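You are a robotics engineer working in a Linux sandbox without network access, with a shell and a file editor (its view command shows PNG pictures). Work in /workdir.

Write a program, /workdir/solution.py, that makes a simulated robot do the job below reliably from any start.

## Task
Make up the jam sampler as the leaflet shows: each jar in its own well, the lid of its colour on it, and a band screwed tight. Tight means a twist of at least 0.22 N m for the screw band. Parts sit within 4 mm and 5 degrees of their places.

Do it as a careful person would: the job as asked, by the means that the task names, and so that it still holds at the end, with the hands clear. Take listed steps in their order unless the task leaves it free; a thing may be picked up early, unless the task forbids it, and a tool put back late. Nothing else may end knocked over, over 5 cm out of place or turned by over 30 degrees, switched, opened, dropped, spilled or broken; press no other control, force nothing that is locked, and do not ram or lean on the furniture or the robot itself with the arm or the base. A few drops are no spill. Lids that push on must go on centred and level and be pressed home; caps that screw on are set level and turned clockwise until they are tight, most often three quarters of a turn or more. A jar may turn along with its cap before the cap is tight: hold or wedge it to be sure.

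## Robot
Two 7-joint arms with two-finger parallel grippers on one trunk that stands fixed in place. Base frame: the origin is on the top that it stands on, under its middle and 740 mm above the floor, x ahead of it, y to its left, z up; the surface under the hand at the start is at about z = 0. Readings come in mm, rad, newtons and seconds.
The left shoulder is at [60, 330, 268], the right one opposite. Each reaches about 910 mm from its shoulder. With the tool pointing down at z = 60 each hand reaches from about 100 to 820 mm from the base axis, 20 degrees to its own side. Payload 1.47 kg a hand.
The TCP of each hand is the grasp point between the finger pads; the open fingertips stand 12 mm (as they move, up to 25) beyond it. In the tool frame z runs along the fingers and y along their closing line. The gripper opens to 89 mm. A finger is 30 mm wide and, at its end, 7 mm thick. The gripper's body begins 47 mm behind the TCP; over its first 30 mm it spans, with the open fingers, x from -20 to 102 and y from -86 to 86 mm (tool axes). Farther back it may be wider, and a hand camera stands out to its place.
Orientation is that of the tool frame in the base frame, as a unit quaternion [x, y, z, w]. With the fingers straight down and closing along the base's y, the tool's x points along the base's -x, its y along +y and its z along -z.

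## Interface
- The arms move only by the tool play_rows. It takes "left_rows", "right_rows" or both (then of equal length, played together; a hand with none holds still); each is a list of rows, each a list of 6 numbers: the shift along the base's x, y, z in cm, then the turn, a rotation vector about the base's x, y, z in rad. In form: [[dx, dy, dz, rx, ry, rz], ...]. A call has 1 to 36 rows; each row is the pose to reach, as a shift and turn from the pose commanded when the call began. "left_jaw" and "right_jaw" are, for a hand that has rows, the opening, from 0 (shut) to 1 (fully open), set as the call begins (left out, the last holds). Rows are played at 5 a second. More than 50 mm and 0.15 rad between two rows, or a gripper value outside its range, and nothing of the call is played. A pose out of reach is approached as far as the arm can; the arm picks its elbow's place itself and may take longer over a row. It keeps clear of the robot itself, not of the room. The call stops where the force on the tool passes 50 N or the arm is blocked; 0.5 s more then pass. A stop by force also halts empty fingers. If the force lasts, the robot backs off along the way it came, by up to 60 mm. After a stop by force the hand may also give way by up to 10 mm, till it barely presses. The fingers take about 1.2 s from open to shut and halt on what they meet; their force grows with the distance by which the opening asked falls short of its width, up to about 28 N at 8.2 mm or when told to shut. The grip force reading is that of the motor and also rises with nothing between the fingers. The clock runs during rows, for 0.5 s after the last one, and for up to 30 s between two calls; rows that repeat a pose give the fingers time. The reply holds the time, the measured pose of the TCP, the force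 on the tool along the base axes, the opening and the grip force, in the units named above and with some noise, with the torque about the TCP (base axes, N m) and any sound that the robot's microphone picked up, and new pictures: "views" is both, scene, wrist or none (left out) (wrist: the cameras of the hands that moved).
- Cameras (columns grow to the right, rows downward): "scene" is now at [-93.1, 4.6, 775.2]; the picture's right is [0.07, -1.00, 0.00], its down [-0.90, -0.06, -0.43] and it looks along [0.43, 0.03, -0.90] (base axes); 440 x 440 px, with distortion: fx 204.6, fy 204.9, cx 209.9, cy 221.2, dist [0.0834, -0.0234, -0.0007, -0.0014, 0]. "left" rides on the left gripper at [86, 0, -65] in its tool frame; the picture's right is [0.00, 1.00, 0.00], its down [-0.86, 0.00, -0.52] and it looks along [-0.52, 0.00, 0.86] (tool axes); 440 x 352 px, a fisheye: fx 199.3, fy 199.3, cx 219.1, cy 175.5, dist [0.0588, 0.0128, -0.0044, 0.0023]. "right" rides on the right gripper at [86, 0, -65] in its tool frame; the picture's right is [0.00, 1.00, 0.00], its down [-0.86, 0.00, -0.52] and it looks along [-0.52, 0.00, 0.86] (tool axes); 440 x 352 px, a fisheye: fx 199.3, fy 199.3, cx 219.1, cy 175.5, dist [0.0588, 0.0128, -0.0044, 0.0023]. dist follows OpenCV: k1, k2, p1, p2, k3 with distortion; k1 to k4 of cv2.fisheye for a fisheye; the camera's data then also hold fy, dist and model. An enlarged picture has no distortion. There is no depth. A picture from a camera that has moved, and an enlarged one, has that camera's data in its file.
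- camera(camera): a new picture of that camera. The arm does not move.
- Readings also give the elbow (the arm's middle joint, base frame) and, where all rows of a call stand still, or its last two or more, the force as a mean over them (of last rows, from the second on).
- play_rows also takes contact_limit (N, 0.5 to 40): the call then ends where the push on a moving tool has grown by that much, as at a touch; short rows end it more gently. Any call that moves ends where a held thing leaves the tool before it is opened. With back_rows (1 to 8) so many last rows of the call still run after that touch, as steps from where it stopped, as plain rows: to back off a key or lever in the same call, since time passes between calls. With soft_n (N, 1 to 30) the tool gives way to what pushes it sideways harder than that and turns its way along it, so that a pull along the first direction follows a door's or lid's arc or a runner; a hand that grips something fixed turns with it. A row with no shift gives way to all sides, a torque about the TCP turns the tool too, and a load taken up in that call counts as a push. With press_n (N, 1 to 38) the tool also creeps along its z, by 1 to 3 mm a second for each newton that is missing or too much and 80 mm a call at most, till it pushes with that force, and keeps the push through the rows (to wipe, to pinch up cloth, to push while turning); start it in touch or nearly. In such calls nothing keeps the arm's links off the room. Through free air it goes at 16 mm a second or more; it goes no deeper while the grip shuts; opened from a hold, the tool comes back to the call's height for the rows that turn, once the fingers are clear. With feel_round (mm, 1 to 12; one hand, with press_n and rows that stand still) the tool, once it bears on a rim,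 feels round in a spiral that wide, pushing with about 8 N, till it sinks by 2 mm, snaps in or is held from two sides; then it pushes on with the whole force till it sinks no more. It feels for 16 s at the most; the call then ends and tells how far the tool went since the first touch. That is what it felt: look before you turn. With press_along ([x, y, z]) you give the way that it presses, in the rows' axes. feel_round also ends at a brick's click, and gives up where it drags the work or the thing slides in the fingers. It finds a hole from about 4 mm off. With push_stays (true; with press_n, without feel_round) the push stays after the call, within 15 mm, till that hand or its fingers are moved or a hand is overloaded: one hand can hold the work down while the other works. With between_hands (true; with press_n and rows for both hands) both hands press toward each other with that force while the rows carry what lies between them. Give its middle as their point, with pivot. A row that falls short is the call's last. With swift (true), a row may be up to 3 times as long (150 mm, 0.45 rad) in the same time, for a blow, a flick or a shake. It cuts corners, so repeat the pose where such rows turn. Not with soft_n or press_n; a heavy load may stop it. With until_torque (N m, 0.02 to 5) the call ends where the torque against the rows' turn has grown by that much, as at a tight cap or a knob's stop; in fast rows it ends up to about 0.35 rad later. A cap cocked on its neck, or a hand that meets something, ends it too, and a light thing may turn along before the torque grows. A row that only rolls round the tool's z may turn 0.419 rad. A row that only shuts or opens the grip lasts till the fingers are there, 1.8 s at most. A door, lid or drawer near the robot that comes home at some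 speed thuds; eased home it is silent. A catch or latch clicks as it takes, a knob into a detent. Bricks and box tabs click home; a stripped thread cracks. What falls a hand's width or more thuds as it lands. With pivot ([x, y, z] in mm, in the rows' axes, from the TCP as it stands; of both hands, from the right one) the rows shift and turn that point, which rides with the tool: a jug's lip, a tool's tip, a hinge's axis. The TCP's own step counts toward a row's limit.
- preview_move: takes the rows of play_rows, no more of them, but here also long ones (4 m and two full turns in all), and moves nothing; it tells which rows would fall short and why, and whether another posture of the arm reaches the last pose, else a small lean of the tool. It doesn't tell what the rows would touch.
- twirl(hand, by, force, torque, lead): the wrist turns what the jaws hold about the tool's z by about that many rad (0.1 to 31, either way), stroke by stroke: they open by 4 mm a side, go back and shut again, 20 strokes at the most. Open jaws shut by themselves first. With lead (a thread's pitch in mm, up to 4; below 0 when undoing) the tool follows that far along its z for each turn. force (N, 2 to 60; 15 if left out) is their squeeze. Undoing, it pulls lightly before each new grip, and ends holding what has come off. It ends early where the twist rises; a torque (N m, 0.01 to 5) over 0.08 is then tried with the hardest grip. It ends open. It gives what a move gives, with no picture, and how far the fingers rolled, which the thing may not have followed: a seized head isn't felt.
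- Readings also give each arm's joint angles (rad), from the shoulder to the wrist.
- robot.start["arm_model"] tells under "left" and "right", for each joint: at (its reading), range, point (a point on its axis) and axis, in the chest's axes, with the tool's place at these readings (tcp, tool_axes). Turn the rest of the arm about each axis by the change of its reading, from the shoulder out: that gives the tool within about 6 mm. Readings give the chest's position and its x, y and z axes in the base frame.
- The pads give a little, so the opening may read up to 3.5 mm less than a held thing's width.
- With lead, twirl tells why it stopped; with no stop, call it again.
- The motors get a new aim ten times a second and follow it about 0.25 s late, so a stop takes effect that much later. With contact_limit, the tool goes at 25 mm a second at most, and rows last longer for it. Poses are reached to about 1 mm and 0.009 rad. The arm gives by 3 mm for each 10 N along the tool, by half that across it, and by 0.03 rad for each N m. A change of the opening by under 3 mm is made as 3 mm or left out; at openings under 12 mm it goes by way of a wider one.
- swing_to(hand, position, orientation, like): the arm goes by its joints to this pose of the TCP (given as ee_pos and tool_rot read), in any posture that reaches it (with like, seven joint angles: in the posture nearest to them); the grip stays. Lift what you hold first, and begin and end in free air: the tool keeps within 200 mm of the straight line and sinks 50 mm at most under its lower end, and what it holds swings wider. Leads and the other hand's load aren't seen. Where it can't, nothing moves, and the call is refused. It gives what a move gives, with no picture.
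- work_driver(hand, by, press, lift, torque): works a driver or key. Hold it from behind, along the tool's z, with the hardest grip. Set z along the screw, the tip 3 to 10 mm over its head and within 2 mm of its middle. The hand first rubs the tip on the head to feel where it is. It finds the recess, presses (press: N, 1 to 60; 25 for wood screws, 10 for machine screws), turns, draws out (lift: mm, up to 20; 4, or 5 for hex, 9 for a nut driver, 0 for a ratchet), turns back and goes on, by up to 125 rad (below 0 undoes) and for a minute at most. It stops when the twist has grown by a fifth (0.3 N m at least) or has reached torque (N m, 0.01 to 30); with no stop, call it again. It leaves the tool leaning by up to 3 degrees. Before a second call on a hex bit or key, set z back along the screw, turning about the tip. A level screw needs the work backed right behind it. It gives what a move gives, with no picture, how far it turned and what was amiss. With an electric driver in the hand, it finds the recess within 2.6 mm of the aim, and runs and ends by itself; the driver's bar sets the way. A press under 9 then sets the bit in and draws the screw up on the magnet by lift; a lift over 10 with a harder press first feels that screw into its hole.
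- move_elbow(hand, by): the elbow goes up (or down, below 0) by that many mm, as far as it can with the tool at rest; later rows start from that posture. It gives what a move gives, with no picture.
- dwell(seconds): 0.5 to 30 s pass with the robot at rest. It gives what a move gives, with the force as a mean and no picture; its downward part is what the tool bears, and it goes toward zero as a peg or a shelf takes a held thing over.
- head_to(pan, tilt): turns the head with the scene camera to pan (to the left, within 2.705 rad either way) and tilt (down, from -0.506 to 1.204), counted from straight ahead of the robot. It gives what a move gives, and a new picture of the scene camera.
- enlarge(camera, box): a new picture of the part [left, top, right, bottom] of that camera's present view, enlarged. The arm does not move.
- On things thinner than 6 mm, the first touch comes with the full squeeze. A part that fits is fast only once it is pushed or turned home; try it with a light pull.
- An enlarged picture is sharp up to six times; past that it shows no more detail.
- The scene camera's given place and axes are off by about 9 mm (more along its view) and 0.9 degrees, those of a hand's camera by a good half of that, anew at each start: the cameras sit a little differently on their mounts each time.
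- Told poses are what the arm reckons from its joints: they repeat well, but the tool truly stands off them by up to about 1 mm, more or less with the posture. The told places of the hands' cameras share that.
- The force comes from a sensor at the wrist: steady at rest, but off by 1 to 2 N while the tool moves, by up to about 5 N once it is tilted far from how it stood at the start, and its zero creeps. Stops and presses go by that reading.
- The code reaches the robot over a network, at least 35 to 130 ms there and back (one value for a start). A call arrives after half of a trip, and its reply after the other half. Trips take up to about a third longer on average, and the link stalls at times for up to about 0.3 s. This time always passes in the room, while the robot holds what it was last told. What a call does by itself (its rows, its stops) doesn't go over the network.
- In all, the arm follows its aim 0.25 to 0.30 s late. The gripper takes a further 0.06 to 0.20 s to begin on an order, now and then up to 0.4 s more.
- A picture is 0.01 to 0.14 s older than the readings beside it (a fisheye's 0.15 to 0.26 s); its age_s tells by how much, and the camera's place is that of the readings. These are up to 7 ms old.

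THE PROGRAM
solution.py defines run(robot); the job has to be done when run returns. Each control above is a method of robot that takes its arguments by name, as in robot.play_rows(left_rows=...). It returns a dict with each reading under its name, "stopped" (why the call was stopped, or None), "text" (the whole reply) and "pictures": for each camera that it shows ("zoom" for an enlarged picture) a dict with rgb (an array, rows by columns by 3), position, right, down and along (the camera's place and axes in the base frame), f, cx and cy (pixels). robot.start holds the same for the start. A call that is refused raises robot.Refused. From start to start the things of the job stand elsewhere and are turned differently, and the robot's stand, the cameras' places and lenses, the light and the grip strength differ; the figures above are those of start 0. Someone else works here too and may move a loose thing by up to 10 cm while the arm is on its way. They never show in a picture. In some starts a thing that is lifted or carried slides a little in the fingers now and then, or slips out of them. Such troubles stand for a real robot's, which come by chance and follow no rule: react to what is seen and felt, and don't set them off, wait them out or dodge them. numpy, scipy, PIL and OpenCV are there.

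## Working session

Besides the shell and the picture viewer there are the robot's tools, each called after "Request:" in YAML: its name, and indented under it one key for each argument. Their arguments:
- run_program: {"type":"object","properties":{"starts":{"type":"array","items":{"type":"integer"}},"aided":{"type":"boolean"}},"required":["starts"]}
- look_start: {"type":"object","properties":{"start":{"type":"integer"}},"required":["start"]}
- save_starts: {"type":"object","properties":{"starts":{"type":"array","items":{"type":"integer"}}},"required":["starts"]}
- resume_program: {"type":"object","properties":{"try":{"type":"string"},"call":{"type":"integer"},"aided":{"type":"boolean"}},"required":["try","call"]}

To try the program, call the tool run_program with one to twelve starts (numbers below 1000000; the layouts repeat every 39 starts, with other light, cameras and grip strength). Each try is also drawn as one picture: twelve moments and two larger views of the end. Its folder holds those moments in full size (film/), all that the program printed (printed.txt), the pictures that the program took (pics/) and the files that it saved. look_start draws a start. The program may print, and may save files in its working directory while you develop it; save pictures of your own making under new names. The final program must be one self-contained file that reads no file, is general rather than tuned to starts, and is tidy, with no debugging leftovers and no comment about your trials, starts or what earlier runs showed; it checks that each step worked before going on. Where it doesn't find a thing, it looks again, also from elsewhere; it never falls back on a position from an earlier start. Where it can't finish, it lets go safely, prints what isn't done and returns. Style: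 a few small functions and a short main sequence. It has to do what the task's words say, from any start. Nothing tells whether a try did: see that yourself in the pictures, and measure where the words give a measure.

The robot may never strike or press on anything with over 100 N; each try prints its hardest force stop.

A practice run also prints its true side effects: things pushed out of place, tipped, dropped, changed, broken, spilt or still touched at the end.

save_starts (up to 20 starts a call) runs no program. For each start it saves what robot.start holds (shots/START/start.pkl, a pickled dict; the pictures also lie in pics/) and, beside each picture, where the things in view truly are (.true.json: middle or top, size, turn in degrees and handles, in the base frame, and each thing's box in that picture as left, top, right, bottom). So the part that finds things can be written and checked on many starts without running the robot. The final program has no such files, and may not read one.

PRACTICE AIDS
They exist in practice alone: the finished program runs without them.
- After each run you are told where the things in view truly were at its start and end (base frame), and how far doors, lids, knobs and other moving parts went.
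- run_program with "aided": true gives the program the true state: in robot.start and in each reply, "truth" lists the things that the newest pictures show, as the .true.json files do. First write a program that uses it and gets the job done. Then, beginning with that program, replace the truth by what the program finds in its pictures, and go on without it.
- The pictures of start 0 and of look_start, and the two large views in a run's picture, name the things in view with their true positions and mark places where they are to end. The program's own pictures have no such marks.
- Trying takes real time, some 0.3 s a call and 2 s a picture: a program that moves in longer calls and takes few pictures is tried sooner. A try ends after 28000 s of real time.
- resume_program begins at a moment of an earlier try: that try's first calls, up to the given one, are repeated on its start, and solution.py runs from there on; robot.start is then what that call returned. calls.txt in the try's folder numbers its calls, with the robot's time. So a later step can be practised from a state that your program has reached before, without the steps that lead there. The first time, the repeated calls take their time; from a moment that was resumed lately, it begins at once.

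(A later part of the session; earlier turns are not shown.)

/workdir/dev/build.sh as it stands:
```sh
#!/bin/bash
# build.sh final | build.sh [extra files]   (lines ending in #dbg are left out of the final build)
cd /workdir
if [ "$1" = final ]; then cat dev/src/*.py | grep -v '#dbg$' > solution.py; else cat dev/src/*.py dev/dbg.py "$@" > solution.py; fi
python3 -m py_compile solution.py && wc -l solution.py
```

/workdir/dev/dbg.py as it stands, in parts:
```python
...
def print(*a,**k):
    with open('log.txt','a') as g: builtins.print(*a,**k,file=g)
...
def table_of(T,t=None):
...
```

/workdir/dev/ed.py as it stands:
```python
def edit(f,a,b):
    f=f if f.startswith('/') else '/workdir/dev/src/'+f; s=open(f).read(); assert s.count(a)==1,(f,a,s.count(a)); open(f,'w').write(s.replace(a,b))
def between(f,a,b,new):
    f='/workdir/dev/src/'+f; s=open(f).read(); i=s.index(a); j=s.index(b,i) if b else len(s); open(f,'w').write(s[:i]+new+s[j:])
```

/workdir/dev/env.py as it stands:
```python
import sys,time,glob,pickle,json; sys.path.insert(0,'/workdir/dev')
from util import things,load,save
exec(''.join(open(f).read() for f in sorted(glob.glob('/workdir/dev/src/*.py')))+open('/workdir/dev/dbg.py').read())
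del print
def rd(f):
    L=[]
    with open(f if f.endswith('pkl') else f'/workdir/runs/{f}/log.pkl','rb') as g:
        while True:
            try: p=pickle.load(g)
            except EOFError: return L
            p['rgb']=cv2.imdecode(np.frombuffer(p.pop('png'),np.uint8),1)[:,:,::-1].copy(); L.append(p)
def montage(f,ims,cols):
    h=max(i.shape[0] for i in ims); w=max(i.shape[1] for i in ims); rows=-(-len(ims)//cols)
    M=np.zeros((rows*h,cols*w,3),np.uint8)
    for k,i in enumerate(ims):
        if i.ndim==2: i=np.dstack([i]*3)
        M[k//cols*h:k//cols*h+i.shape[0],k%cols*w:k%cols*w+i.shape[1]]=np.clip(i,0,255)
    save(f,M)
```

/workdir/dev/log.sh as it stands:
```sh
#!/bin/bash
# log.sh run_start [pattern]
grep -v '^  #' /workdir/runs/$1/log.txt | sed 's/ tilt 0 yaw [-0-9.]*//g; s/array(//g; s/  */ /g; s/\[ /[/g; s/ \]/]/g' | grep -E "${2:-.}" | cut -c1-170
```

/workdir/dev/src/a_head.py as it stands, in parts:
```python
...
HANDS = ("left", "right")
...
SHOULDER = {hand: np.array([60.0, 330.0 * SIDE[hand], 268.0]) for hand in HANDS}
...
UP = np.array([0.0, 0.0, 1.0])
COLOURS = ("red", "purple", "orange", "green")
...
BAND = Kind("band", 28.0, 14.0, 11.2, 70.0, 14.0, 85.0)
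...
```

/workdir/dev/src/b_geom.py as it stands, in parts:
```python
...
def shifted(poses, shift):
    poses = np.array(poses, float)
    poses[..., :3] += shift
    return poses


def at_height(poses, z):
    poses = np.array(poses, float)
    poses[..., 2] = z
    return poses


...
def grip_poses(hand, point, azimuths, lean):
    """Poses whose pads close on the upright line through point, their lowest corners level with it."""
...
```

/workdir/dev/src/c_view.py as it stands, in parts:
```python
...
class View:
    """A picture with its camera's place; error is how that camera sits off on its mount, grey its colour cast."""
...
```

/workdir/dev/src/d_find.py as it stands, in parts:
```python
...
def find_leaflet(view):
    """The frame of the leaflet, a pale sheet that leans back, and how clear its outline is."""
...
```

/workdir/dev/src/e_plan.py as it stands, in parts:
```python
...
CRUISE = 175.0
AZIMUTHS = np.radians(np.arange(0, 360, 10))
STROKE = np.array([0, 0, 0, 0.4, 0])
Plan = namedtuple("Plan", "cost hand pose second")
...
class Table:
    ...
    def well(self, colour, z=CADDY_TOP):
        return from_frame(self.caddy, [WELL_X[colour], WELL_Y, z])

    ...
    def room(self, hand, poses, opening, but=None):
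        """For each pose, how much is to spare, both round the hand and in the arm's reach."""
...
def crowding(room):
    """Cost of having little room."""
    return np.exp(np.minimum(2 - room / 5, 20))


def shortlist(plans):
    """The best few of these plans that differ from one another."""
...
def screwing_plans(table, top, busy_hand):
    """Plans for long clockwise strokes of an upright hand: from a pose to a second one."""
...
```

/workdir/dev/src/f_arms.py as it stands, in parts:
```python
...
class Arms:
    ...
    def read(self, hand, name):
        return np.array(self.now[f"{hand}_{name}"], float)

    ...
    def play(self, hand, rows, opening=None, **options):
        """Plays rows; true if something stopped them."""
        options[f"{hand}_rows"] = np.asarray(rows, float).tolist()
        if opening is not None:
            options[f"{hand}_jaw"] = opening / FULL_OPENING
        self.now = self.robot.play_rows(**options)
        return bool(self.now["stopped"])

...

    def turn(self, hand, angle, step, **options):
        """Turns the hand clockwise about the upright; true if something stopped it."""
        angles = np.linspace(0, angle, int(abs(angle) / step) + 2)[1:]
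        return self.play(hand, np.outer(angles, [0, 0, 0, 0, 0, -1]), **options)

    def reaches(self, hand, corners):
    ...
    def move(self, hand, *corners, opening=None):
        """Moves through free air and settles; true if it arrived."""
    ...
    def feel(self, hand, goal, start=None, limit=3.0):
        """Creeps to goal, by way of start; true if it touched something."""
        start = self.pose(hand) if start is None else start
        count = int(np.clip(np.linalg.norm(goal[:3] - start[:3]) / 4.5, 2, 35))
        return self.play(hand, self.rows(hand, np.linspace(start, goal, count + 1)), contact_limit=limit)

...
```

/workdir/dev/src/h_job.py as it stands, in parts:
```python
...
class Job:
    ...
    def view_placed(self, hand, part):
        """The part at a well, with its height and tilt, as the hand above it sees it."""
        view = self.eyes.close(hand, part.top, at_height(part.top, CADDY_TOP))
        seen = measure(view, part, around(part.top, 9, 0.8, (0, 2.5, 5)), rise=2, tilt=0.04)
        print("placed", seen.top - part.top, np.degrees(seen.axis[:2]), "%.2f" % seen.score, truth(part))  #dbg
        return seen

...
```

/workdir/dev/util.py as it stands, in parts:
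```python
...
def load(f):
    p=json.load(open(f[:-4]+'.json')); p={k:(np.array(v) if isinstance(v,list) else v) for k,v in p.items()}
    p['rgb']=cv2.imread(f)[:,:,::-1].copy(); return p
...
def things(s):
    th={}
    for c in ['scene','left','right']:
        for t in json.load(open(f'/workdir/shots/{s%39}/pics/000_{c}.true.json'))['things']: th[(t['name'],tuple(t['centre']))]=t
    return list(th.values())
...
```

```bash
cd /workdir; cat dev/src/h_job.py; cat dev/plan_test.py
```

```text
# ---------------------------------------------------------------- the steps

AIMING = 195.0
TIGHT = 0.33
NUDGES = [(0, 0, 0), (0, 0, 0), (-1.3, 0, 0), (1.3, 0, 0), (0, -1.3, 0), (0, 1.3, 0)]
Hold = namedtuple("Hold", "hand part origin top axis")  # origin: the pose it was picked at; top and axis: in the tool frame


class Job:
    """The steps of the job; each checks its result, tries again, and raises GiveUp if it cannot be done."""

    def __init__(self, robot):
        self.table = Table()
        self.arms = Arms(robot, self.table)
        self.eyes = Eyes(robot, self.arms, self.table)
        self.hold = None

    def note_hold(self, hand, part, origin, seen):
        axes = self.arms.axes(hand)
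        self.hold = Hold(hand, part, origin, (seen.top - self.arms.read(hand, "ee_pos")) @ axes, seen.axis @ axes)

    def held_part(self):
        """The held part where the hand has it now."""
        hand, part, _, top, axis = self.hold
        axes = self.arms.axes(hand)
        return Part(part.kind, part.colour, self.arms.read(hand, "ee_pos") + axes @ top, axes @ axis)

    def still_held(self):
        return abs(self.arms.read(self.hold.hand, "width") - 2 * self.hold.part.kind.radius + 1) < 3

    def pose_for(self, top, azimuth):
        """The pose that has the held part upright with its top there."""
        pose = np.array([0, 0, 0, azimuth, np.arctan2(-self.hold.axis[0], -self.hold.axis[2])])
        return shifted(pose, top - tool_axes(pose) @ self.hold.top)

    def let_go(self):
        hand, opening = self.hold.hand, self.hold.part.kind.opening
        self.hold = None
        self.arms.set_jaws(hand, opening)
        self.arms.rise(hand, CRUISE - 15)

    def put_back(self):
        """Sets the held part down where it was taken, or failing that where the hand is."""
        hand, part, origin = self.hold[:3]
        if self.still_held():
            self.arms.travel(hand, at_height(origin, CRUISE))
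            self.arms.feel(hand, at_height(self.arms.pose(hand), 20))
            self.table.loose.append(part)
        self.let_go()

    def look_around(self, hand):
        self.arms.move(hand, at_height(self.arms.pose(hand), 240), opening=FULL_OPENING)
        self.eyes.notice(self.eyes.wide(hand))

    def inspect(self, hand, part):
        """The part as the hand above it sees it: where it should stand, else at any height and tilt. None if it is gone."""
        view = self.eyes.close(hand, part.top, part.top - part.kind.height * UP, margin=55)
        seen = locate(view, part, 18)
        if not seen or seen.score < 0.75:
            askew = locate(view, part, 18, np.arange(part.kind.height, 100, 4) - part.top[2], rise=3, tilt=0.1)
            return askew if askew and (not seen or askew.score > seen.score + 0.15) else seen
        return seen

    def pick(self, part, colour):
        """Takes the part, in a way that suits the well of this colour; true if it is in the hand."""
        arms, table, kind = self.arms, self.table, part.kind
        hover = max(122, part.top[2] + 60)
        table.lane += [part.top[1] - 170, part.top[1] + 170]
        for cost, hand, grip, second in transfer_plans(table, part, table.well(colour, kind.end_top), arms.busy):
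            print("plan", hand, "%.1f" % cost, deg(grip), deg(second))  #dbg
            if arms.send(hand, at_height(grip, hover), [grip], kind.opening):
                break
        else:
            table.loose.remove(part)
            return False
        seen = self.inspect(hand, part)
        table.loose.remove(part)
        if not seen:
            table.clutter = []
            self.look_around(hand)
            return False
        shift = seen.top - part.top
        if np.linalg.norm(shift) < 8 and self.grasp(hand, seen, shifted(grip, shift)):
            return True
        table.loose.append(seen)
        return False

    def grasp(self, hand, part, grip):
        """Lowers the hand round the part and shuts it; true if width and picture show it held."""
        arms = self.arms
        if arms.feel(hand, grip, at_height(grip, arms.pose(hand)[2]), limit=5) and arms.pose(hand)[2] > grip[2] + 2:
            for side in (-1, 1):
                x, y, z = arms.read(hand, "ee_pos") + arms.axes(hand) @ [0, side * (part.kind.opening / 2 + 4), FINGERTIP]
                self.table.clutter.append((x, y, 8, z + 5))
            return False
        arms.set_jaws(hand, 0)
        self.note_hold(hand, part, grip, part)
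        if self.still_held():
            seen = measure(self.eyes.close(hand, part.top, part.top - part.kind.height * UP), part, around(part.top, 5, 0.5))
            print("gripped", seen.top - part.top, "%.2f" % seen.score, truth(seen))  #dbg
            if seen.score > 0.45:
                self.note_hold(hand, seen, grip, seen)
                return True
        self.let_go()
        return False

    def check_hold(self, view):
        """Notes how the held part has slid or tipped in the fingers; true if it can still be set in level."""
        held = self.held_part()
        seen = measure(view, held, around(held.top, 4, 1, np.arange(-10, 4)), rise=3, tilt=0.05)
        print("held", seen.top - held.top, np.degrees(seen.axis[:2]), "%.2f" % seen.score, truth(held))  #dbg
        if np.linalg.norm(seen.top - held.top) > 1.4 or np.linalg.norm(seen.axis - held.axis) > 0.035:
            self.note_hold(*self.hold[:3], seen)
        return seen.score > 0.45 and abs(self.hold.axis[1]) < 0.07

    def aim(self, colour):
        """Looks at the held part and its place in one picture; returns where its top is to go, or None."""
        table, kind = self.table, self.hold.part.kind
        view = self.eyes.close(self.hold.hand, self.held_part().top, table.well(colour))
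        if not self.check_hold(view):
            return None
        if kind is JAR:
            place = find_well(view, table.well(colour))
        else:
            below = table.filled[colour]
            seen = locate(view, Part(below, colour, table.well(colour, below.end_top)), 12)
            place = seen and seen.top
        return None if place is None else at_height(place, kind.end_top)

    def carry(self, colour):
        """Takes the held part over its well; true if it got there."""
        hand, kind = self.hold.hand, self.hold.part.kind
        top = self.table.well(colour, kind.end_top)
        for plan in shortlist(ranked_grips(self.table, hand, top - kind.grip * UP, self.pose_for(top, 0)[4], kind.opening)):
            goal = self.pose_for(top, plan.pose[3])
            if self.arms.travel(hand, at_height(goal, AIMING), [goal]) or not self.still_held():
                return self.still_held()
        return False

    def lower(self, top):
        """Feels the held part down until it bears; true if its top got down to there."""
        arms, hand = self.arms, self.hold.hand
        goal = self.pose_for(top, arms.pose(hand)[3])
        if arms.move(hand, shifted(goal, 22 * UP)):
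            arms.feel(hand, shifted(goal, -4 * UP), shifted(goal, 22 * UP), limit=6 if self.hold.part.kind is JAR else 3)
        print("touch", self.held_part().top - top, truth(self.held_part()))  #dbg
        return self.still_held() and self.held_part().top[2] < top[2] + 7.5

    def place(self, colour):
        """Sets the held part down in its place and lets go of it; true if it is seen to sit there."""
        arms, hand, part = self.arms, self.hold.hand, self.hold.part
        for nudge in NUDGES:
            if not self.carry(colour):
                break
            self.eyes.follow_caddy(hand)
            top = self.aim(colour)
            if top is not None and self.lower(top + nudge):
                if part.kind is BAND:
                    arms.play(hand, np.zeros((3, 6)), press_n=7, press_along=[0, 0, -1])
                self.let_go()
                if self.sits(hand, Part(part.kind, colour, top)):
                    return True
                break
        if self.hold:
            self.put_back()
        self.look_around(hand)
        return False

    def view_placed(self, hand, part):
        """The part at a well, with its height and tilt, as the hand above it sees it."""
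        view = self.eyes.close(hand, part.top, at_height(part.top, CADDY_TOP))
        seen = measure(view, part, around(part.top, 9, 0.8, (0, 2.5, 5)), rise=2, tilt=0.04)
        print("placed", seen.top - part.top, np.degrees(seen.axis[:2]), "%.2f" % seen.score, truth(part))  #dbg
        return seen

    def sits(self, hand, part):
        """Whether a part that was just set down lies level in its place; if it lies askew, it counts as loose again."""
        if part.kind is JAR:
            return bool(locate(self.eyes.close(hand, part.top, at_height(part.top, CADDY_TOP)), part, 4))
        seen = self.view_placed(hand, part)
        if seen.score > 0.5 and np.linalg.norm((seen.top - part.top)[:2]) < 3 and np.linalg.norm(seen.axis[:2]) < 0.06:
            return True
        if seen.score > 0.5:
            self.table.loose.append(seen)
        return False

    def bring(self, kind, colour):
        """Puts a part of this kind at the well of this colour."""
        table, surveys = self.table, 0
        for _ in range(12):
            TAG[0] = f"{kind.name} {colour}"; print("=====", TAG[0])  #dbg
            parts = [part for part in table.loose if part.kind is kind and part.colour in (colour, None)]
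            if parts:
                if self.pick(max(parts, key=lambda part: (part.colour == colour, part.top[1])), colour) and self.place(colour):
                    table.filled[colour], table.clutter = kind, []
                    return
            elif surveys < 2:
                surveys += 1
                self.eyes.survey()
        raise GiveUp(f"no {kind.name} could be brought there")

    def screw_on(self, colour):
        """Runs the band down its thread, pressing lightly so that the jar stands still, until it is seen seated."""
        arms, band = self.arms, Part(BAND, colour, self.table.well(colour, BAND.end_top))
        for cost, hand, first, last in screwing_plans(self.table, band.top, arms.busy):
            print("screw plan", hand, "%.1f" % cost, deg(first), deg(last))  #dbg
            if not arms.send(hand, at_height(first, CRUISE - 15), [first, last], 66):
                continue
            angle, first = first[3] - last[3], shifted(first, self.view_placed(hand, band).top - band.top)
            if arms.feel(hand, first, at_height(first, CRUISE - 15), limit=5):
                continue
            for _ in range(int(10 / angle) + 1):
                arms.set_jaws(hand, 0)
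                seated = arms.turn(hand, angle, 0.2, press_n=7, until_torque=0.09)
                print("stroke", truth(band))  #dbg
                arms.set_jaws(hand, 66)
                if seated:
                    break
                first = at_height(first, arms.pose(hand)[2])
                arms.move(hand, shifted(first, 8 * UP))
                arms.move(hand, first)
            arms.rise(hand, CRUISE - 15)
            seen = self.view_placed(hand, band)
            if seen.score > 0.5 and seen.top[2] < BAND.end_top + 1.5:
                return
        raise GiveUp("the band does not run down its thread")

    def take_hold(self, plan, band):
        """Brings one hand round the band and shuts the other on the jar; returns both poses and the band's top, or None."""
        arms, (_, hand, turn, hold), other = self.arms, plan, OTHER[plan.hand]
        print("tighten plan", hand, "%.1f" % plan.cost, deg(turn), deg(hold))  #dbg
        if not arms.send(hand, at_height(turn, CRUISE), [turn, turn - STROKE], 66):
            return None
        jar = Part(JAR, band.colour, at_height(band.top, JAR.end_top))
        seen = measure(self.eyes.close(hand, band.top, at_height(band.top, CADDY_TOP)), jar, around(jar.top, 10, 0.8))
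        print("jar", seen.top - jar.top, "%.2f" % seen.score, truth(seen))  #dbg
        if seen.score < 0.4:
            self.eyes.follow_caddy(hand)
            return None
        turn, hold = shifted(turn, seen.top - jar.top), shifted(hold, seen.top - jar.top)
        if arms.feel(hand, turn, at_height(turn, CRUISE), limit=6) or not arms.travel(other, backed_off(hold), [hold], 70):
            return None
        if not arms.feel(other, hold, backed_off(hold), limit=6) and abs(arms.set_jaws(other, 0) - 55) < 3:
            return turn, hold, seen.top
        arms.set_jaws(other, 70)
        arms.move(other, backed_off(hold))
        return None

    def wrench(self, hand, turn, centre):
        """Turns the band in short strokes; true once the hand feels it tight."""
        arms = self.arms
        for _ in range(8):
            slack = arms.twist(hand, centre)
            arms.set_jaws(hand, 0)
            arms.turn(hand, STROKE[3], 0.014, pivot=(centre - arms.read(hand, "ee_pos")).tolist(), until_torque=TIGHT + 0.07)
            twist = arms.twist(hand, centre) - slack
            print("twist", "%.2f" % twist, truth(Part(BAND, None, centre)), truth(Part(JAR, None, centre)))  #dbg
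            arms.set_jaws(hand, 66)
            if twist > TIGHT:
                return True
            arms.move(hand, turn)
        return False

    def tighten(self, colour):
        """Turns the band tight with one hand while the other holds the jar."""
        TAG[0] = f"tighten {colour}"; print("=====", TAG[0])  #dbg
        arms, band = self.arms, Part(BAND, colour, self.table.well(colour, BAND.end_top))
        for plan in tightening_plans(self.table, band.top, arms.busy):
            grips = self.take_hold(plan, band)
            if grips:
                turn, hold, centre = grips
                tight = self.wrench(plan.hand, turn, centre)
                arms.set_jaws(OTHER[plan.hand], 70)
                arms.move(OTHER[plan.hand], backed_off(hold))
                arms.park(OTHER[plan.hand])
                if tight:
                    return
        raise GiveUp("the band could not be turned tight")


def run(robot):
    job = Job(robot)
    job.arms.stand_back()
    job.eyes.survey()
    for part in job.table.loose: print("loose", part.kind.name, part.colour, part.top, "%.2f" % part.score, truth(part))  #dbg
    colours = sorted(COLOURS, key=lambda colour: -job.table.well(colour)[1])
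    for kind in (JAR, LID, BAND):
        for colour in colours:
            job.bring(kind, colour)
            if kind is BAND:
                job.screw_on(colour)
    for colour in colours:
        job.tighten(colour)
    for hand in HANDS:
        job.arms.park(hand)
    print("DONE")  #dbg
exec(open('/workdir/dev/env.py').read())
LF={}
for s in (map(int,sys.argv[1:]) if sys.argv[1:] else range(39)):
    t=table_of(things(s)); out=[]; t0=time.time()
    if t.leaflet is None: t.leaflet=find_leaflet(View(load(f'/workdir/shots/{s}/pics/000_scene.png')))[0]
    t.lane=[t.leaflet[1]-480,t.leaflet[1]+480]
    cs=sorted(COLOURS,key=lambda c:-t.well(c)[1])
    for kind in (JAR,LID,BAND):
        for c in cs:
            p=max([p for p in t.loose if p.kind is kind and p.colour in(c,None)],key=lambda p:p.top[1]); t.lane+=[p.top[1]-170,p.top[1]+170]
            pl=transfer_plans(t,p,t.well(c,kind.end_top),'right')
            if not pl or pl[0].cost>9: out.append(f"{kind.name}-{c}:"+(f"{pl[0].hand[0]}{np.degrees(pl[0].pose[4]):.0f}[{pl[0].cost:.0f}]" if pl else 'NONE'))
            t.loose.remove(p); t.filled[c]=kind
            if kind is BAND:
                pl=screwing_plans(t,t.well(c,85),'right')
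                if not pl or pl[0].cost>7: out.append(f"screw-{c}:"+(f"{pl[0].hand[0]}{np.degrees(pl[0].pose[3]-pl[0].second[3]):.0f}[{pl[0].cost:.0f}]" if pl else 'NONE'))
    print(s,' '.join(out),'||',' '.join('%.0f(%d)'%(pl[0].cost,len(pl)) if pl else 'NONE' for c in COLOURS for pl in [tightening_plans(t,t.well(c,85),'right')]))
```

```bash
cd /workdir; cat dev/env.py; cat > dev/t1.py <<'E'
exec(open('/workdir/dev/env.py').read())
for s in range(39):
    t=table_of(things(s))
    if t.leaflet is None: t.leaflet=find_leaflet(View(load(f'/workdir/shots/{s}/pics/000_scene.png')))[0]
    t.lane=[t.leaflet[1]-480,t.leaflet[1]+480]
    t.loose=[]; t.filled={c:BAND for c in COLOURS}
    o=[]
    for c in COLOURS:
        w=t.well(c,85); d=[np.linalg.norm((w-SHOULDER[h])[:2]) for h in HANDS]
        if min(d)<260:
            o.append(f"{c} {w[:2]} d {d[0]:.0f} {d[1]:.0f}")
            if s in (3,6,7,10,11,37):
              for h in HANDS:
                poses=grip_poses(h,w-BAND.grip*UP,AZIMUTHS,0.); poses=poses[np.argsort(poses[:,3])]
                o.append('\n   '+h+' '+' '.join('%.0f'%x for x in np.minimum(t.room(h,poses,66,w),t.room(h,at_height(poses,CRUISE),66))))
    if o: print(s,*o)
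E
python3 dev/t1.py
```

```text
import sys,time,glob,pickle,json; sys.path.insert(0,'/workdir/dev')
from util import things,load,save
exec(''.join(open(f).read() for f in sorted(glob.glob('/workdir/dev/src/*.py')))+open('/workdir/dev/dbg.py').read())
del print
def rd(f):
    L=[]
    with open(f if f.endswith('pkl') else f'/workdir/runs/{f}/log.pkl','rb') as g:
        while True:
            try: p=pickle.load(g)
            except EOFError: return L
            p['rgb']=cv2.imdecode(np.frombuffer(p.pop('png'),np.uint8),1)[:,:,::-1].copy(); L.append(p)
def montage(f,ims,cols):
    h=max(i.shape[0] for i in ims); w=max(i.shape[1] for i in ims); rows=-(-len(ims)//cols)
    M=np.zeros((rows*h,cols*w,3),np.uint8)
    for k,i in enumerate(ims):
        if i.ndim==2: i=np.dstack([i]*3)
        M[k//cols*h:k//cols*h+i.shape[0],k%cols*w:k%cols*w+i.shape[1]]=np.clip(i,0,255)
    save(f,M)
1 green [ 266.2 -269.7] d 634 215
3 purple [ 236.  -158.1] d 519 246 
   left -12 -3 6 14 23 32 40 47 35 24 16 12 13 14 13 14 14 13 15 19 24 30 36 43 48 47 40 34 27 22 17 14 13 14 5 -4 
   right -7 2 10 14 14 13 15 17 17 17 17 17 17 17 17 17 17 17 17 14 13 14 14 13 15 17 17 17 17 17 17 17 17 9 0 -8 orange [ 150.6 -147.7] d 486 204 
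   left -4 5 13 14 12 12 15 19 23 8 -6 -18 -26 -30 -29 -24 -15 -2 12 19 18 14 12 12 15 19 26 23 17 13 9 8 8 6 -3 -11 
   right -10 -10 -10 -10 -10 -10 -10 -10 -10 -10 -10 -10 -10 -10 -10 -10 -10 -10 -10 -10 -10 -10 -10 -10 -10 -10 -10 -10 -10 -10 -10 -10 -10 -10 -10 -10 green [  65.3 -137.2] d 467 193 
   left -4 1 6 6 6 6 5 2 1 2 6 6 5 -9 -22 -33 -39 -41 -38 -30 -19 -5 6 6 5 2 1 2 6 6 6 6 4 -0 -3 -12 
   right -13 -13 -13 -13 -13 -13 -13 -13 -13 -13 -13 -13 -13 -13 -13 -13 -13 -13 -13 -13 -13 -13 -13 -13 -13 -13 -13 -13 -13 -13 -13 -13 -13 -13 -13 -13
6 red [ 154.8 -211.6] d 550 152 
   left -24 -28 -35 -39 -40 -39 -36 -30 -26 -41 -56 -69 -78 -82 -80 -72 -59 -45 -30 -28 -35 -39 -40 -39 -36 -30 -23 -29 -35 -40 -43 -44 -44 -41 -37 -31 
   right -34 -34 -34 -34 -34 -34 -34 -34 -34 -34 -34 -34 -34 -34 -34 -34 -34 -34 -34 -34 -34 -34 -34 -34 -34 -34 -34 -34 -34 -34 -34 -34 -34 -34 -34 -34 purple [ 169.7 -126.9] d 470 231 
   left -6 2 11 16 14 13 15 13 14 16 17 7 -0 -3 -2 4 14 26 32 26 20 16 14 13 15 13 14 16 20 26 32 26 17 8 -0 -9 
   right -5 4 5 5 5 5 5 5 5 5 5 5 5 5 5 5 5 5 5 5 5 5 5 5 5 5 5 5 5 5 5 5 5 5 -2 -11
7 red [272.2 416.6] d 229 776 
   left -5 3 4 4 4 4 4 4 4 4 4 4 4 4 4 4 4 4 4 4 4 4 4 4 4 4 4 4 4 4 4 4 4 4 -1 -10 
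   right -43 -43 -43 -43 -43 -43 -43 -43 -43 -43 -43 -43 -43 -43 -43 -43 -43 -43 -43 -43 -43 -43 -43 -43 -43 -43 -43 -43 -43 -43 -43 -43 -43 -43 -43 -43 purple [276.7 330.7] d 217 695 
   left -4 -4 -4 -4 -4 -4 -4 -4 -4 -4 -4 -4 -4 -4 -4 -4 -4 -4 -4 -4 -4 -4 -4 -4 -4 -4 -4 -4 -4 -4 -4 -4 -4 -4 -4 -12 
   right -5 -4 -4 -4 -4 -4 -4 -4 -4 -4 -4 -4 -4 -4 -4 -4 -4 -4 -4 -4 -4 -4 -4 -4 -4 -4 -8 -15 -17 -15 -8 -4 -4 -4 -4 -10 orange [281.2 244.8] d 237 616 
   left -11 -2 6 10 10 10 10 10 10 10 10 10 10 10 10 10 10 10 10 10 10 10 10 10 10 10 10 10 10 10 10 10 10 10 4 -4 
   right -11 -2 6 15 24 32 27 22 17 14 13 14 14 13 15 19 24 30 35 35 35 35 35 32 20 11 5 3 6 12 14 13 15 13 4 -4
8 red [ 135.8 -102. ] d 439 240
10 orange [ 207.7 -167.4] d 519 220 
   left -9 -0 8 17 26 33 39 29 14 2 -7 -13 -14 -11 -3 7 14 14 13 14 18 22 28 33 39 42 35 30 26 24 23 18 15 11 2 -6 
   right -10 -3 -3 -3 -3 -3 -3 -3 -3 -3 -3 -3 -3 -3 -3 -3 -3 -3 -3 -3 -3 -3 -3 -3 -3 -3 -3 -3 -3 -3 -3 -3 -3 -3 -3 -5 green [ 122.2 -176.4] d 510 166 
   left -21 -15 -10 -17 -22 -26 -26 -25 -20 -14 -19 -34 -48 -59 -66 -68 -64 -55 -43 -28 -13 -17 -22 -26 -26 -25 -20 -14 -11 -18 -23 -27 -30 -30 -29 -26 
   right -25 -25 -25 -25 -25 -25 -25 -25 -25 -25 -25 -25 -25 -25 -25 -25 -25 -25 -25 -25 -25 -25 -25 -25 -25 -25 -25 -25 -25 -25 -25 -25 -25 -25 -25 -25
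11 orange [ 197.1 -156. ] d 505 222 
   left -8 0 9 18 27 33 38 36 22 9 -2 -9 -12 -11 -5 4 14 14 13 15 18 23 29 33 38 45 40 34 30 27 22 18 14 10 2 -7 
   right -5 -1 -1 -1 -1 -1 -1 -1 -1 -1 -1 -1 -1 -1 -1 -1 -1 -1 -1 -1 -1 -1 -1 -1 -1 -1 -1 -1 -1 -1 -1 -1 -1 -1 -2 -11 green [ 111.3 -162. ] d 495 176 
   left -14 -8 -2 -4 -10 -14 -16 -16 -13 -8 -3 -18 -32 -45 -54 -58 -57 -51 -40 -27 -12 -4 -10 -14 -16 -16 -13 -8 -1 -5 -11 -15 -19 -20 -20 -18 
   right -20 -20 -20 -20 -20 -20 -20 -20 -20 -20 -20 -20 -20 -20 -20 -20 -20 -20 -20 -20 -20 -20 -20 -20 -20 -20 -20 -20 -20 -20 -20 -20 -20 -20 -20 -20
23 green [ 163.8 -134.7] d 476 221
25 red [ 167. -108.] d 451 246
26 red [152.3 -91.3] d 431 256
29 green [181.2 152.6] d 215 498
32 red [ 287.  -247.7] d 621 241
33 green [110.4 -92.6] d 426 243
35 green [89.8 96.3] d 236 427
37 red [ 174.1 -212.3] d 554 164 
   left -20 -25 -28 -28 -26 -21 -15 -24 -39 -52 -63 -69 -70 -64 -54 -41 -27 -13 -20 -25 -28 -28 -26 -21 -15 -14 -21 -26 -30 -32 -32 -30 -27 -22 -15 -13 
   right -25 -25 -25 -25 -25 -25 -25 -25 -25 -25 -25 -25 -25 -25 -25 -25 -25 -25 -25 -25 -25 -25 -25 -25 -25 -25 -25 -25 -25 -25 -25 -25 -25 -25 -25 -25 purple [ 253.9 -180.1] d 546 245 
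   left -4 5 13 19 24 30 37 27 18 12 11 14 21 21 17 14 13 14 13 13 15 19 24 30 37 44 48 46 40 33 27 21 15 6 -3 -11 
   right -10 -1 7 16 16 14 13 14 13 13 15 16 16 16 16 16 16 16 16 16 16 16 16 14 13 14 13 13 15 16 16 16 16 12 3 -5
```

```bash
cd /workdir/dev; cat > e1.py <<'E'
from ed import *
between('e_plan','def screwing_plans','def routes','''def screwing_plans(table, top, busy_hand):
    """Plans for long clockwise strokes round the band's axis: from a pose to a second one."""
    plans = []
    for hand, lean in product(HANDS, np.radians([0, 15, 28])):
        poses = grip_poses(hand, top - BAND.grip * UP, AZIMUTHS, lean)
        poses = poses[np.argsort(poses[:, 3])]
        room = np.minimum(table.room(hand, poses, 66, top), table.room(hand, at_height(poses, CRUISE), 66))
        for last, first in combinations(range(len(poses)), 2):
            strokes = 7.5 / (poses[first, 3] - poses[last, 3])
            cost = np.ceil(strokes) + strokes / 4 + crowding(room[last:first + 1].min()) + 2 * (hand != busy_hand) + 5 * lean
            if strokes > 1.7:
                plans.append(Plan(cost, hand, poses[first], poses[last]))
    return shortlist(plans)


''')
E
cat ed.py; python3 e1.py; grep -n "def routes" src/e_plan.py
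```

```text
def edit(f,a,b):
    f=f if f.startswith('/') else '/workdir/dev/src/'+f; s=open(f).read(); assert s.count(a)==1,(f,a,s.count(a)); open(f,'w').write(s.replace(a,b))
def between(f,a,b,new):
    f='/workdir/dev/src/'+f; s=open(f).read(); i=s.index(a); j=s.index(b,i) if b else len(s); open(f,'w').write(s[:i]+new+s[j:])
116:def routes(table, hand, start, goal, other_pose):Traceback (most recent call last):
  File "/workdir/dev/e1.py", line 2, in <module>
    between('e_plan','def screwing_plans','def routes','''def screwing_plans(table, top, busy_hand):
    ~~~~~~~^^^^^^^^^^^^^^^^^^^^^^^^^^^^^^^^^^^^^^^^^^^^^^^^^^^^^^^^^^^^^^^^^^^^^^^^^^^^^^^^^^^^^^^^^
        """Plans for long clockwise strokes round the band's axis: from a pose to a second one."""
        ^^^^^^^^^^^^^^^^^^^^^^^^^^^^^^^^^^^^^^^^^^^^^^^^^^^^^^^^^^^^^^^^^^^^^^^^^^^^^^^^^^^^^^^^^^
    ...<12 lines>...
    
    
    ''')
    ^^^^
  File "/workdir/dev/ed.py", line 4, in between
    f='/workdir/dev/src/'+f; s=open(f).read(); i=s.index(a); j=s.index(b,i) if b else len(s); open(f,'w').write(s[:i]+new+s[j:])
                               ~~~~^^^
FileNotFoundError: [Errno 2] No such file or directory: '/workdir/dev/src/e_plan'
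```

```bash
cd /workdir/dev; sed -i "s/between('e_plan'/between('e_plan.py'/" e1.py; cat >> e1.py <<'E'
edit('f_arms.py','''        count = int(np.clip(np.linalg.norm(goal[:3] - start[:3]) / 4.5, 2, 35))
''','''        count = int(np.clip(np.linalg.norm((goal - start) / [4.5, 4.5, 4.5, 0.1, 0.1]), 2, 35))
''')
edit('f_arms.py','''    def turn(self, hand, angle, step, **options):
        """Turns the hand clockwise about the upright; true if something stopped it."""
        angles = np.linspace(0, angle, int(abs(angle) / step) + 2)[1:]
        return self.play(hand, np.outer(angles, [0, 0, 0, 0, 0, -1]), **options)
''','''    def turn(self, hand, centre, angle, step, **options):
        """Turns the hand clockwise about the upright line through centre; true if something stopped it."""
        rows = np.outer(np.linspace(0, angle, int(angle / step) + 2)[1:], [0, 0, 0, 0, 0, -1])
        return self.play(hand, rows, pivot=(centre - self.read(hand, "ee_pos")).tolist(), **options)
''')
edit('h_job.py','''arms.turn(hand, STROKE[3], 0.014, pivot=(centre - arms.read(hand, "ee_pos")).tolist(), until_torque''','''arms.turn(hand, centre, STROKE[3], 0.014, until_torque''')
edit('h_job.py','''                return True
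            arms.move(hand, turn)
''','''                return True
            arms.feel(hand, turn, limit=6)
''')
edit('h_job.py','''            angle, first = first[3] - last[3], shifted(first, self.view_placed(hand, band).top - band.top)
''','''            centre = self.view_placed(hand, band).top
            angle, first = first[3] - last[3], shifted(first, centre - band.top)
''')
edit('h_job.py','''arms.turn(hand, angle, 0.2, press_n=7, until_torque=0.09)''','''arms.turn(hand, centre, angle, 0.14, press_n=7, press_along=[0, 0, -1], until_torque=0.09)''')
edit('h_job.py','''                arms.move(hand, shifted(first, 8 * UP))
''','''                arms.feel(hand, shifted(first, 8 * UP), limit=6)
''')
E
python3 e1.py; cd ..; python3 dev/plan_test.py 3 6 7 10 11 37; dev/build.sh
```

```text
3 screw-green:r100[9] || 4(6) 8(6) 11(6) 5(6)
6 screw-red:r90[10] || 15(5) 5(6) 6(6) 4(6)
7 screw-red:l160[7] band-purple:l28[24] screw-purple:l140[9] || 7(6) 12(6) 9(6) 4(6)
10 screw-green:r110[8] || 3(6) 7(6) 9(6) 10(6)
11 screw-green:r110[8] || 3(6) 7(6) 10(6) 9(6)
37 screw-red:r110[8] || 12(6) 6(6) 6(6) 3(6)
1169 solution.py
```

Request:
run_program:
  starts: [0,6,7,24]
  aided: true

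```text
start 0: the program ran to its end; ended at 799 s after 673 calls; force stops 0; side effects: none; picture: runs/023_start0/film.png
truly, at the start (base frame, mm): jam caddy middle [323.0, 70.0, 14.0], turned -90.0 degrees; strawberry jam jar middle [190.0, 74.0, 35.0], turned -139.0 degrees; red flat lid middle [337.0, -301.0, 22.0], turned 177.0 degrees; grape jam jar middle [545.0, 327.0, 35.0], turned 86.0 degrees; purple flat lid middle [253.0, -209.0, 22.0], turned 177.0 degrees; peach jam jar middle [443.0, 117.0, 35.0], turned -64.0 degrees; orange flat lid middle [341.0, -214.0, 22.0], turned 177.0 degrees; mint jam jar middle [145.0, 180.0, 35.0], turned 72.0 degrees; green flat lid middle [249.0, -297.0, 22.0], turned 177.0 degrees; screw band middle [425.0, 25.0, 7.0], turned -177.0 degrees; screw band middle [66.0, -187.0, 7.0], turned 38.0 degrees; screw band middle [33.0, 172.0, 7.0], turned -26.0 degrees; screw band middle [223.0, 313.0, 7.0], turned -120.0 degrees; sampler leaflet middle [631.0, 49.0, 133.0], turned -97.0 degrees; lid rest middle [295.0, -255.0, 10.0], turned -93.0 degrees
truly, at the end (base frame, mm): jam caddy middle [323.0, 70.0, 14.0], turned -90.0 degrees; strawberry jam jar middle [338.0, 198.0, 47.0], turned -109.0 degrees; red flat lid middle [338.0, -294.0, 22.0], turned 169.0 degrees; grape jam jar middle [338.0, 113.0, 47.0], turned 118.0 degrees; purple flat lid middle [253.0, -209.0, 22.0], turned 177.0 degrees; peach jam jar middle [338.0, 27.0, 47.0], turned -84.0 degrees; orange flat lid middle [341.0, -213.0, 22.0], turned 177.0 degrees; mint jam jar middle [336.0, -60.0, 47.0], turned 72.0 degrees; green flat lid middle [249.0, -297.0, 22.0], turned 177.0 degrees; screw band middle [425.0, 25.0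, 7.0], turned -177.0 degrees; screw band middle [66.0, -187.0, 7.0], turned 38.0 degrees; screw band middle [33.0, 172.0, 7.0], turned -26.0 degrees; screw band middle [223.0, 313.0, 7.0], turned -120.0 degrees; lid rest middle [295.0, -255.0, 10.0], turned -93.0 degrees; red and cream tile middle [330.0, -452.0, 10.0], turned -85.0 degrees; blue and yellow tile middle [250.0, -452.0, 10.0], turned -92.0 degrees

start 6: the program ran to its end; ended at 830 s after 690 calls; force stops 0; side effects: none; picture: runs/023_start6/film.png
truly, at the start (base frame, mm): jam caddy middle [191.0, -87.0, 14.0], turned 80.0 degrees; strawberry jam jar middle [168.0, 168.0, 35.0], turned -22.0 degrees; red flat lid middle [260.0, -515.0, 22.0], turned -163.0 degrees; grape jam jar middle [364.0, 272.0, 35.0], turned -82.0 degrees; purple flat lid middle [150.0, -457.0, 22.0], turned -163.0 degrees; peach jam jar middle [339.0, 36.0, 35.0], turned 34.0 degrees; orange flat lid middle [234.0, -431.0, 22.0], turned -163.0 degrees; mint jam jar middle [288.0, 168.0, 35.0], turned -121.0 degrees; green flat lid middle [176.0, -541.0, 22.0], turned -163.0 degrees; screw band middle [556.0, -441.0, 7.0], turned 29.0 degrees; screw band middle [400.0, -517.0, 7.0], turned 7.0 degrees; screw band middle [372.0, -110.0, 7.0], turned 170.0 degrees; screw band middle [438.0, -10.0, 7.0], turned -154.0 degrees; red and cream tile middle [250.0, -732.0, 10.0], turned -89.0 degrees; sampler leaflet middle [624.0, -160.0, 133.0], turned -91.0 degrees; blue and yellow tile middle [250.0, -652.0, 10.0], turned -92.0 degrees
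truly, at the end (base frame, mm): jam caddy middle [191.0, -87.0, 14.0], turned 80.0 degrees; strawberry jam jar middle [153.0, -211.0, 47.0], turned 68.0 degrees; red flat lid middle [260.0, -515.0, 22.0], turned -163.0 degrees; grape jam jar middle [169.0, -128.0, 47.0], turned -162.0 degrees; purple flat lid middle [150.0, -457.0, 22.0], turned -163.0 degrees; peach jam jar middle [185.0, -42.0, 47.0], turned 13.0 degrees; orange flat lid middle [232.0, -440.0, 22.0], turned -157.0 degrees; mint jam jar middle [202.0, 43.0, 47.0], turned -139.0 degrees; green flat lid middle [202.0, 43.0, 82.0], turned -33.0 degrees; screw band middle [556.0, -441.0, 7.0], turned 29.0 degrees; screw band middle [400.0, -517.0, 7.0], turned 7.0 degrees; screw band middle [372.0, -110.0, 7.0], turned 170.0 degrees; screw band middle [438.0, -10.0, 7.0], turned -154.0 degrees; lid rest middle [205.0, -486.0, 10.0], turned -73.0 degrees; rotor vane middle [317.0, 690.0, 40.0], turned -90.0 degrees; blue and yellow tile middle [250.0, -652.0, 10.0], turned -92.0 degrees

start 7: the program ran to its end; ended at 683 s after 405 calls; force stops 0; side effects: none; picture: runs/023_start7/film.png
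truly, at the start (base frame, mm): jam caddy middle [265.0, 287.0, 14.0], turned -87.0 degrees; strawberry jam jar middle [305.0, 673.0, 35.0], turned -142.0 degrees; red flat lid middle [366.0, -55.0, 22.0], turned 171.0 degrees; grape jam jar middle [501.0, 532.0, 35.0], turned -23.0 degrees; purple flat lid middle [294.0, 46.0, 22.0], turned 171.0 degrees; peach jam jar middle [268.0, 564.0, 35.0], turned 67.0 degrees; orange flat lid middle [381.0, 32.0, 22.0], turned 171.0 degrees; mint jam jar middle [398.0, 311.0, 35.0], turned -37.0 degrees; green flat lid middle [279.0, -41.0, 22.0], turned 171.0 degrees; screw band middle [435.0, -158.0, 7.0], turned -121.0 degrees; screw band middle [104.0, 90.0, 7.0], turned -7.0 degrees; screw band middle [114.0, 430.0, 7.0], turned -70.0 degrees; screw band middle [102.0, 668.0, 7.0], turned 173.0 degrees; lid rest middle [330.0, -5.0, 10.0], turned -99.0 degrees; sampler leaflet middle [587.0, 208.0, 133.0], turned -94.0 degrees; red and cream tile middle [280.0, -202.0, 10.0], turned -85.0 degrees
truly, at the end (base frame, mm): jam caddy middle [266.0, 287.0, 14.0], turned -87.0 degrees; strawberry jam jar middle [273.0, 416.0, 47.0], turned 142.0 degrees; red flat lid middle [273.0, 416.0, 82.0], turned 3.0 degrees; grape jam jar middle [278.0, 331.0, 47.0], turned -130.0 degrees; purple flat lid middle [278.0, 332.0, 82.0], turned -170.0 degrees; peach jam jar middle [283.0, 246.0, 47.0], turned -38.0 degrees; orange flat lid middle [284.0, 246.0, 82.0], turned -173.0 degrees; mint jam jar middle [287.0, 160.0, 47.0], turned -111.0 degrees; green flat lid middle [287.0, 160.0, 82.0], turned 169.0 degrees; screw band middle [287.0, 160.0, 78.0], turned -96.0 degrees; screw band middle [283.0, 246.0, 78.0], turned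 -14.0 degrees; screw band middle [278.0, 331.0, 78.0], turned 152.0 degrees; screw band middle [273.0, 416.0, 78.0], turned 115.0 degrees; sampler leaflet middle [587.0, 208.0, 133.0], turned -94.0 degrees

start 24: the program ran to its end; ended at 760 s after 653 calls; force stops 0; side effects: none; picture: runs/023_start24/film.png
truly, at the start (base frame, mm): jam caddy middle [286.0, -33.0, 14.0], turned -109.0 degrees; strawberry jam jar middle [313.0, 232.0, 35.0], turned -15.0 degrees; red flat lid middle [259.0, -400.0, 22.0], turned 152.0 degrees; grape jam jar middle [316.0, 334.0, 35.0], turned 7.0 degrees; purple flat lid middle [224.0, -280.0, 22.0], turned 152.0 degrees; peach jam jar middle [200.0, 420.0, 35.0], turned 30.0 degrees; orange flat lid middle [301.0, -322.0, 22.0], turned 152.0 degrees; mint jam jar middle [417.0, 387.0, 35.0], turned -157.0 degrees; green flat lid middle [182.0, -358.0, 22.0], turned 152.0 degrees; screw band middle [561.0, -293.0, 7.0], turned 106.0 degrees; screw band middle [526.0, -444.0, 7.0], turned 56.0 degrees; screw band middle [107.0, 115.0, 7.0], turned -87.0 degrees; screw band middle [184.0, 222.0, 7.0], turned 129.0 degrees; sampler leaflet middle [573.0, 91.0, 133.0], turned -92.0 degrees; lid rest middle [241.0, -340.0, 10.0], turned -118.0 degrees
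truly, at the end (base frame, mm): jam caddy middle [286.0, -33.0, 14.0], turned -109.0 degrees; strawberry jam jar middle [342.0, 84.0, 47.0], turned -11.0 degrees; red flat lid middle [342.0, 85.0, 82.0], turned -129.0 degrees; grape jam jar middle [313.0, 3.0, 47.0], turned -61.0 degrees; purple flat lid middle [194.0, -169.0, 30.0], turned 159.0 degrees; peach jam jar middle [284.0, -77.0, 47.0], turned -76.0 degrees; orange flat lid middle [301.0, -322.0, 22.0], turned 152.0 degrees; mint jam jar middle [257.0, -160.0, 47.0], turned 122.0 degrees; green flat lid middle [182.0, -358.0, 22.0], turned 152.0 degrees; screw band middle [561.0, -293.0, 7.0], turned 106.0 degrees; screw band middle [107.0, 115.0, 7.0], turned -87.0 degrees; screw band middle [184.0, 222.0, 7.0], turned 129.0 degrees; lid rest middle [242.0, -340.0, 10.0], turned -118.0 degrees; blue and yellow tile middle [200.0, -502.0, 10.0], turned -92.0 degrees; red and cream tile middle [280.0, -502.0, 10.0], turned -85.0 degrees; rotor vane middle [339.0, 840.0, 40.0], turned -90.0 degrees
```

```bash
cd /workdir; dev/log.sh 023_start0 | head -95
```

```text
calibrated left [324.8 70.9 4.7] [1.7 -0.4 -9.5] [-0. -0.2 -0.2] 0.94
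calibrated right [322.8 70.6 4.7] [4.7 -4. 0.9] [0.1 -0.1 -0.2] 0.95
loose jar purple [546.5 326.4 70.] 0.79 T[-1.5 0.6 -0.]
loose jar orange [447.7 119.9 70.] 0.81 T[-4.7 -2.9 0.]
loose jar green [147. 182. 70.] 0.81 T[-2. -2. 0.]
loose band None [426.6 26.3 14.] 0.79 T[-1.6 -1.3 0.]
loose band None [226.3 311.8 14.] 0.62 T[-3.3 1.2 0.]
loose lid red [337.1 -299.9 24.] 0.49 T[-0.1 -1.1 0.]
loose jar red [190.5 76.9 70.] 0.63 T[-0.5 -2.9 0.]
loose lid purple [253.1 -207.4 24.] 0.75 T[-0.1 -1.6 -0.]
loose lid orange [341.4 -211. 24.] 0.71 T[-0.4 -3. 0.]
loose lid green [248.5 -295.1 24.] 0.63 T[0.5 -1.9 -0.]
loose band None [36.8 169. 14.] 0.35 T[-3.8 3. 0.]
loose band None [70.2 -183.2 14.] 0.33 T[-4.2 -3.8 -0.]
===== jar red
plan left 3.0 [190.5 76.9 58. -60. 0.] [337.2 199.6 70. -30. 0.]
locate jar red [190.5 76.9 70.] 1.00 [0.7 -2.9 0.] [-0. 0.] 0.98 T[-1.1 -0. -0.]
gripped [0.5 0.1 0.] 1.00 T[-1.6 -0.2 -0.]
caddy [5.8 0. -1.7] 0.73 0.73
held [0. -0.3 -0.8] [-0.5 0.5] 0.98 T[-1. -1.4 0.3]
well [2.2 0.1 -0.] 0.92
touch [-0.2 -0.5 0.1] T[-1.3 -1.2 -0.1]
locate jar red [339.4 199.7 82.] 0.75 [0.1 -1.1 0.] [-0. 0.] 0.96 T[-1.5 -0.6 -0.]
===== jar purple
plan left 4.1 [546.5 326.4 58. -80. 0.] [336.9 113.6 70. -50. 0.]
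locate jar purple [546.5 326.4 70.] 1.00 [-0.7 2.1 0.] [-0. 0.] 0.96 T[-0.8 -1.6 -0.]
gripped [1.1 -0. 0.] 0.98 T[-0.9 -1.6 -0.]
caddy [5.8 -2.5 -1.6] 0.66 0.66
held [0.3 -0.3 -3.3] [-0.2 0.2] 1.00 T[-1.2 -0.9 -2.4]
well [2. 0.2 0.] 0.92
touch [0.1 0.2 -0.6] T[-1.1 -1. 0.6]
locate jar purple [338.9 113.8 82.] 0.40 [0.4 0. 0.] [-0. 0.] 1.00 T[-1.3 -0.8 -0.]
===== jar orange
plan left 3.3 [447.7 119.9 58. -30. 0.] [336.6 27.6 70. -50. 0.]
locate jar orange [447.7 119.9 70.] 1.00 [-3.6 -1.7 0.] [0. 0.] 0.85 T[-1. -1.2 -0.]
gripped [0.6 0.4 0.] 0.88 T[-1.7 -0.6 -0.]
caddy [10.8 -4.2 -3.2] 0.64 0.64
held [0.1 0.4 -0.] [-0.3 -0.1] 0.94 T[-1.7 0.2 0.2]
well [-6.3 5.2 0.] 0.90
touch [1.1 -0.4 0.] T[-1.9 -0.5 -0.]
locate jar orange [338.8 27.9 82.] 0.69 [0.9 0.1 0.] [-0. 0.] 0.92 T[-1.7 -1. -0.]
===== jar green
plan left 4.3 [147.3 181.5 62.4 -60. 28.] [340.3 -63.7 74.4 -60. 28.]
locate jar green [147. 182. 70.] 1.00 [-0.6 -1.5 0.] [0. 0.] 0.96 T[-1.5 -0.5 -0.]
gripped [0.3 0.6 0.] 1.00 T[-0.8 -1. -0.]
caddy [-1.7 -6.7 1.3] 0.44 0.45
held [0.5 -0.6 0.2] [0.1 0.6] 1.00 T[-1.4 -2.2 -0.1]
well [-2.2 5.5 0.] 1.00
touch [-0.9 0.2 0.3] T[-0.9 -1.5 -0.3]
locate jar green [337.8 -57.7 82.] 1.00 [-0.6 -0.4 0.] [-0. 0.] 0.96 T[-1.2 -1.9 -0.]
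===== lid red
plan right 3.1 [337.1 -299.9 41. 0. 0.] [355.2 194.4 101. 60. 0.]
locate lid red [337.1 -299.9 24.] 1.00 [-0.4 -1.1 -0.] [-0. 0.] 1.00 T[0.3 0. 0.]
gripped [0.5 0.6 -0.] 0.93 T[-0.3 -0.6 0.]
caddy [-35. 35. -0.9] 0.29 0.45
held [0.2 -0.9 -0.9] [0.9 0.2] 0.93 T[0.2 -0.8 0.] tilt 1 yaw -123.0
locate jar red [355.2 194.4 82.] 0.22 [-12.2 1.8 0.] [-0. -0.] 0.27 T[-4.9 1.7 -0.]
caddy [-35. 35. -1.9] 0.29 0.45
held [0.2 -0.6 -0.8] [0.4 0.1] 0.92 T[0. -0.7 0.]
locate jar red [355.2 194.4 82.] 0.24 [-11.1 1. 0.] [-0. -0.] 0.33 T[-6.1 2.6 -0.]
caddy [11.7 14.2 6.6] 0.28 0.45
held [0.4 -0.7 -0.7] [0.3 -0.4] 0.94 T[0.2 -0.8 0.1] tilt 1 yaw -123.0
locate jar red [355.2 194.4 82.] 0.23 [-10.8 -0.1 -0.] [-0. -0.] 0.31 T[-6.3 3.7 0.]
caddy [12.5 12.5 6.6] 0.28 0.46
held [0.3 -0.8 -0.9] [0.9 0.1] 0.93 T[0.1 -0.5 0.3] tilt 1 yaw -123.0
locate jar red [355.2 194.4 82.] 0.23 [-12.4 1.9 0.] [-0. -0.] 0.33 T[-4.8 1.6 -0.]
caddy [12.5 11.7 6.6] 0.28 0.45
held [-0. -0.8 -0.7] [0.4 0.1] 0.93 T[0.8 -0.5 0.5]
locate jar red [355.2 194.4 82.] 0.20 [-13.5 2.8 0.] [-0. -0.] 0.33 T[-3.7 0.8 -0.]
caddy [11.7 12.5 6.6] 0.29 0.45
held [0.1 -0.6 -0.9] [0.3 0.1] 0.92 T[0.9 -0.5 0.3]
locate jar red [355.2 194.4 82.] 0.20 [-11.7 1.1 0.] [-0. -0.] 0.38 T[-5.5 2.5 -0.]
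===== lid red
plan right 2.6 [337.3 -300.4 41. -0. 0.] [355.2 194.4 101. 60. 0.]
locate lid red [337.3 -300.4 24.] 1.00 [0.2 -0.5 -0.] [-0. -0.] 1.00 T[0.5 -0.1 0.]
gripped [0.3 0.7 -0.] 0.93 T[0.2 0.2 0.]
caddy [10.8 12.5 6.6] 0.31 0.46
held [0.3 -0.7 -0.8] [0.6 -0.1] 0.93 T[0.1 -0.4 0.5]
locate jar red [355.2 194.4 82.] 0.16 [-14. 2.3 0.] [-0. -0.] 0.33 T[-3.2 1.3 -0.]
caddy [10.8 13.3 6.6] 0.30 0.46
held [0.3 -0.4 -0.8] [0. 0.5] 0.94 T[0.1 -0.3 0.5]
locate jar red [355.2 194.4 82.] 0.24 [-14.8 2.9 0.] [0. 0.] 0.33 T[-2.3 0.7 -0.]
caddy [-33.3 35. -0.9] 0.30 0.45
held [-0.1 -0.5 -1.] [-0.1 0.] 0.93 T[0.6 0. 0.]
locate jar red [355.2 194.4 82.] 0.17 [-13. 2.2 0.] [-0. 0.] 0.31 T[-4.2 1.4 -0.]
caddy [12.5 13.3 6.6] 0.30 0.46
held [0.3 -0.4 -1.3] [0.6 -0.1] 0.93 T[0.6 0.2 -0.2]
locate jar red [355.2 194.4 82.] 0.23 [-11.5 1. 0.] [-0. -0.] 0.33 T[-5.7 2.6 -0.]
caddy [11.7 13.3 6.6] 0.28 0.46
held [0.2 -0.2 -1.1] [0. 0.5] 0.94 T[0.1 -0.3 0.6]
locate jar red [355.2 194.4 82.] 0.22 [-12.8 3. 0.] [0. -0.] 0.33 T[-4.3 0.6 -0.]
caddy [11.7 12.5 6.6] 0.28 0.46
held [0.4 -0.2 -0.9] [-0. -0.] 0.93 T[0.1 -0. 0.1]
locate jar red [355.2 194.4 82.] 0.22 [-12.2 2.1 0.] [-0. -0.] 0.25 T[-5. 1.5 -0.]
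===== lid red
```

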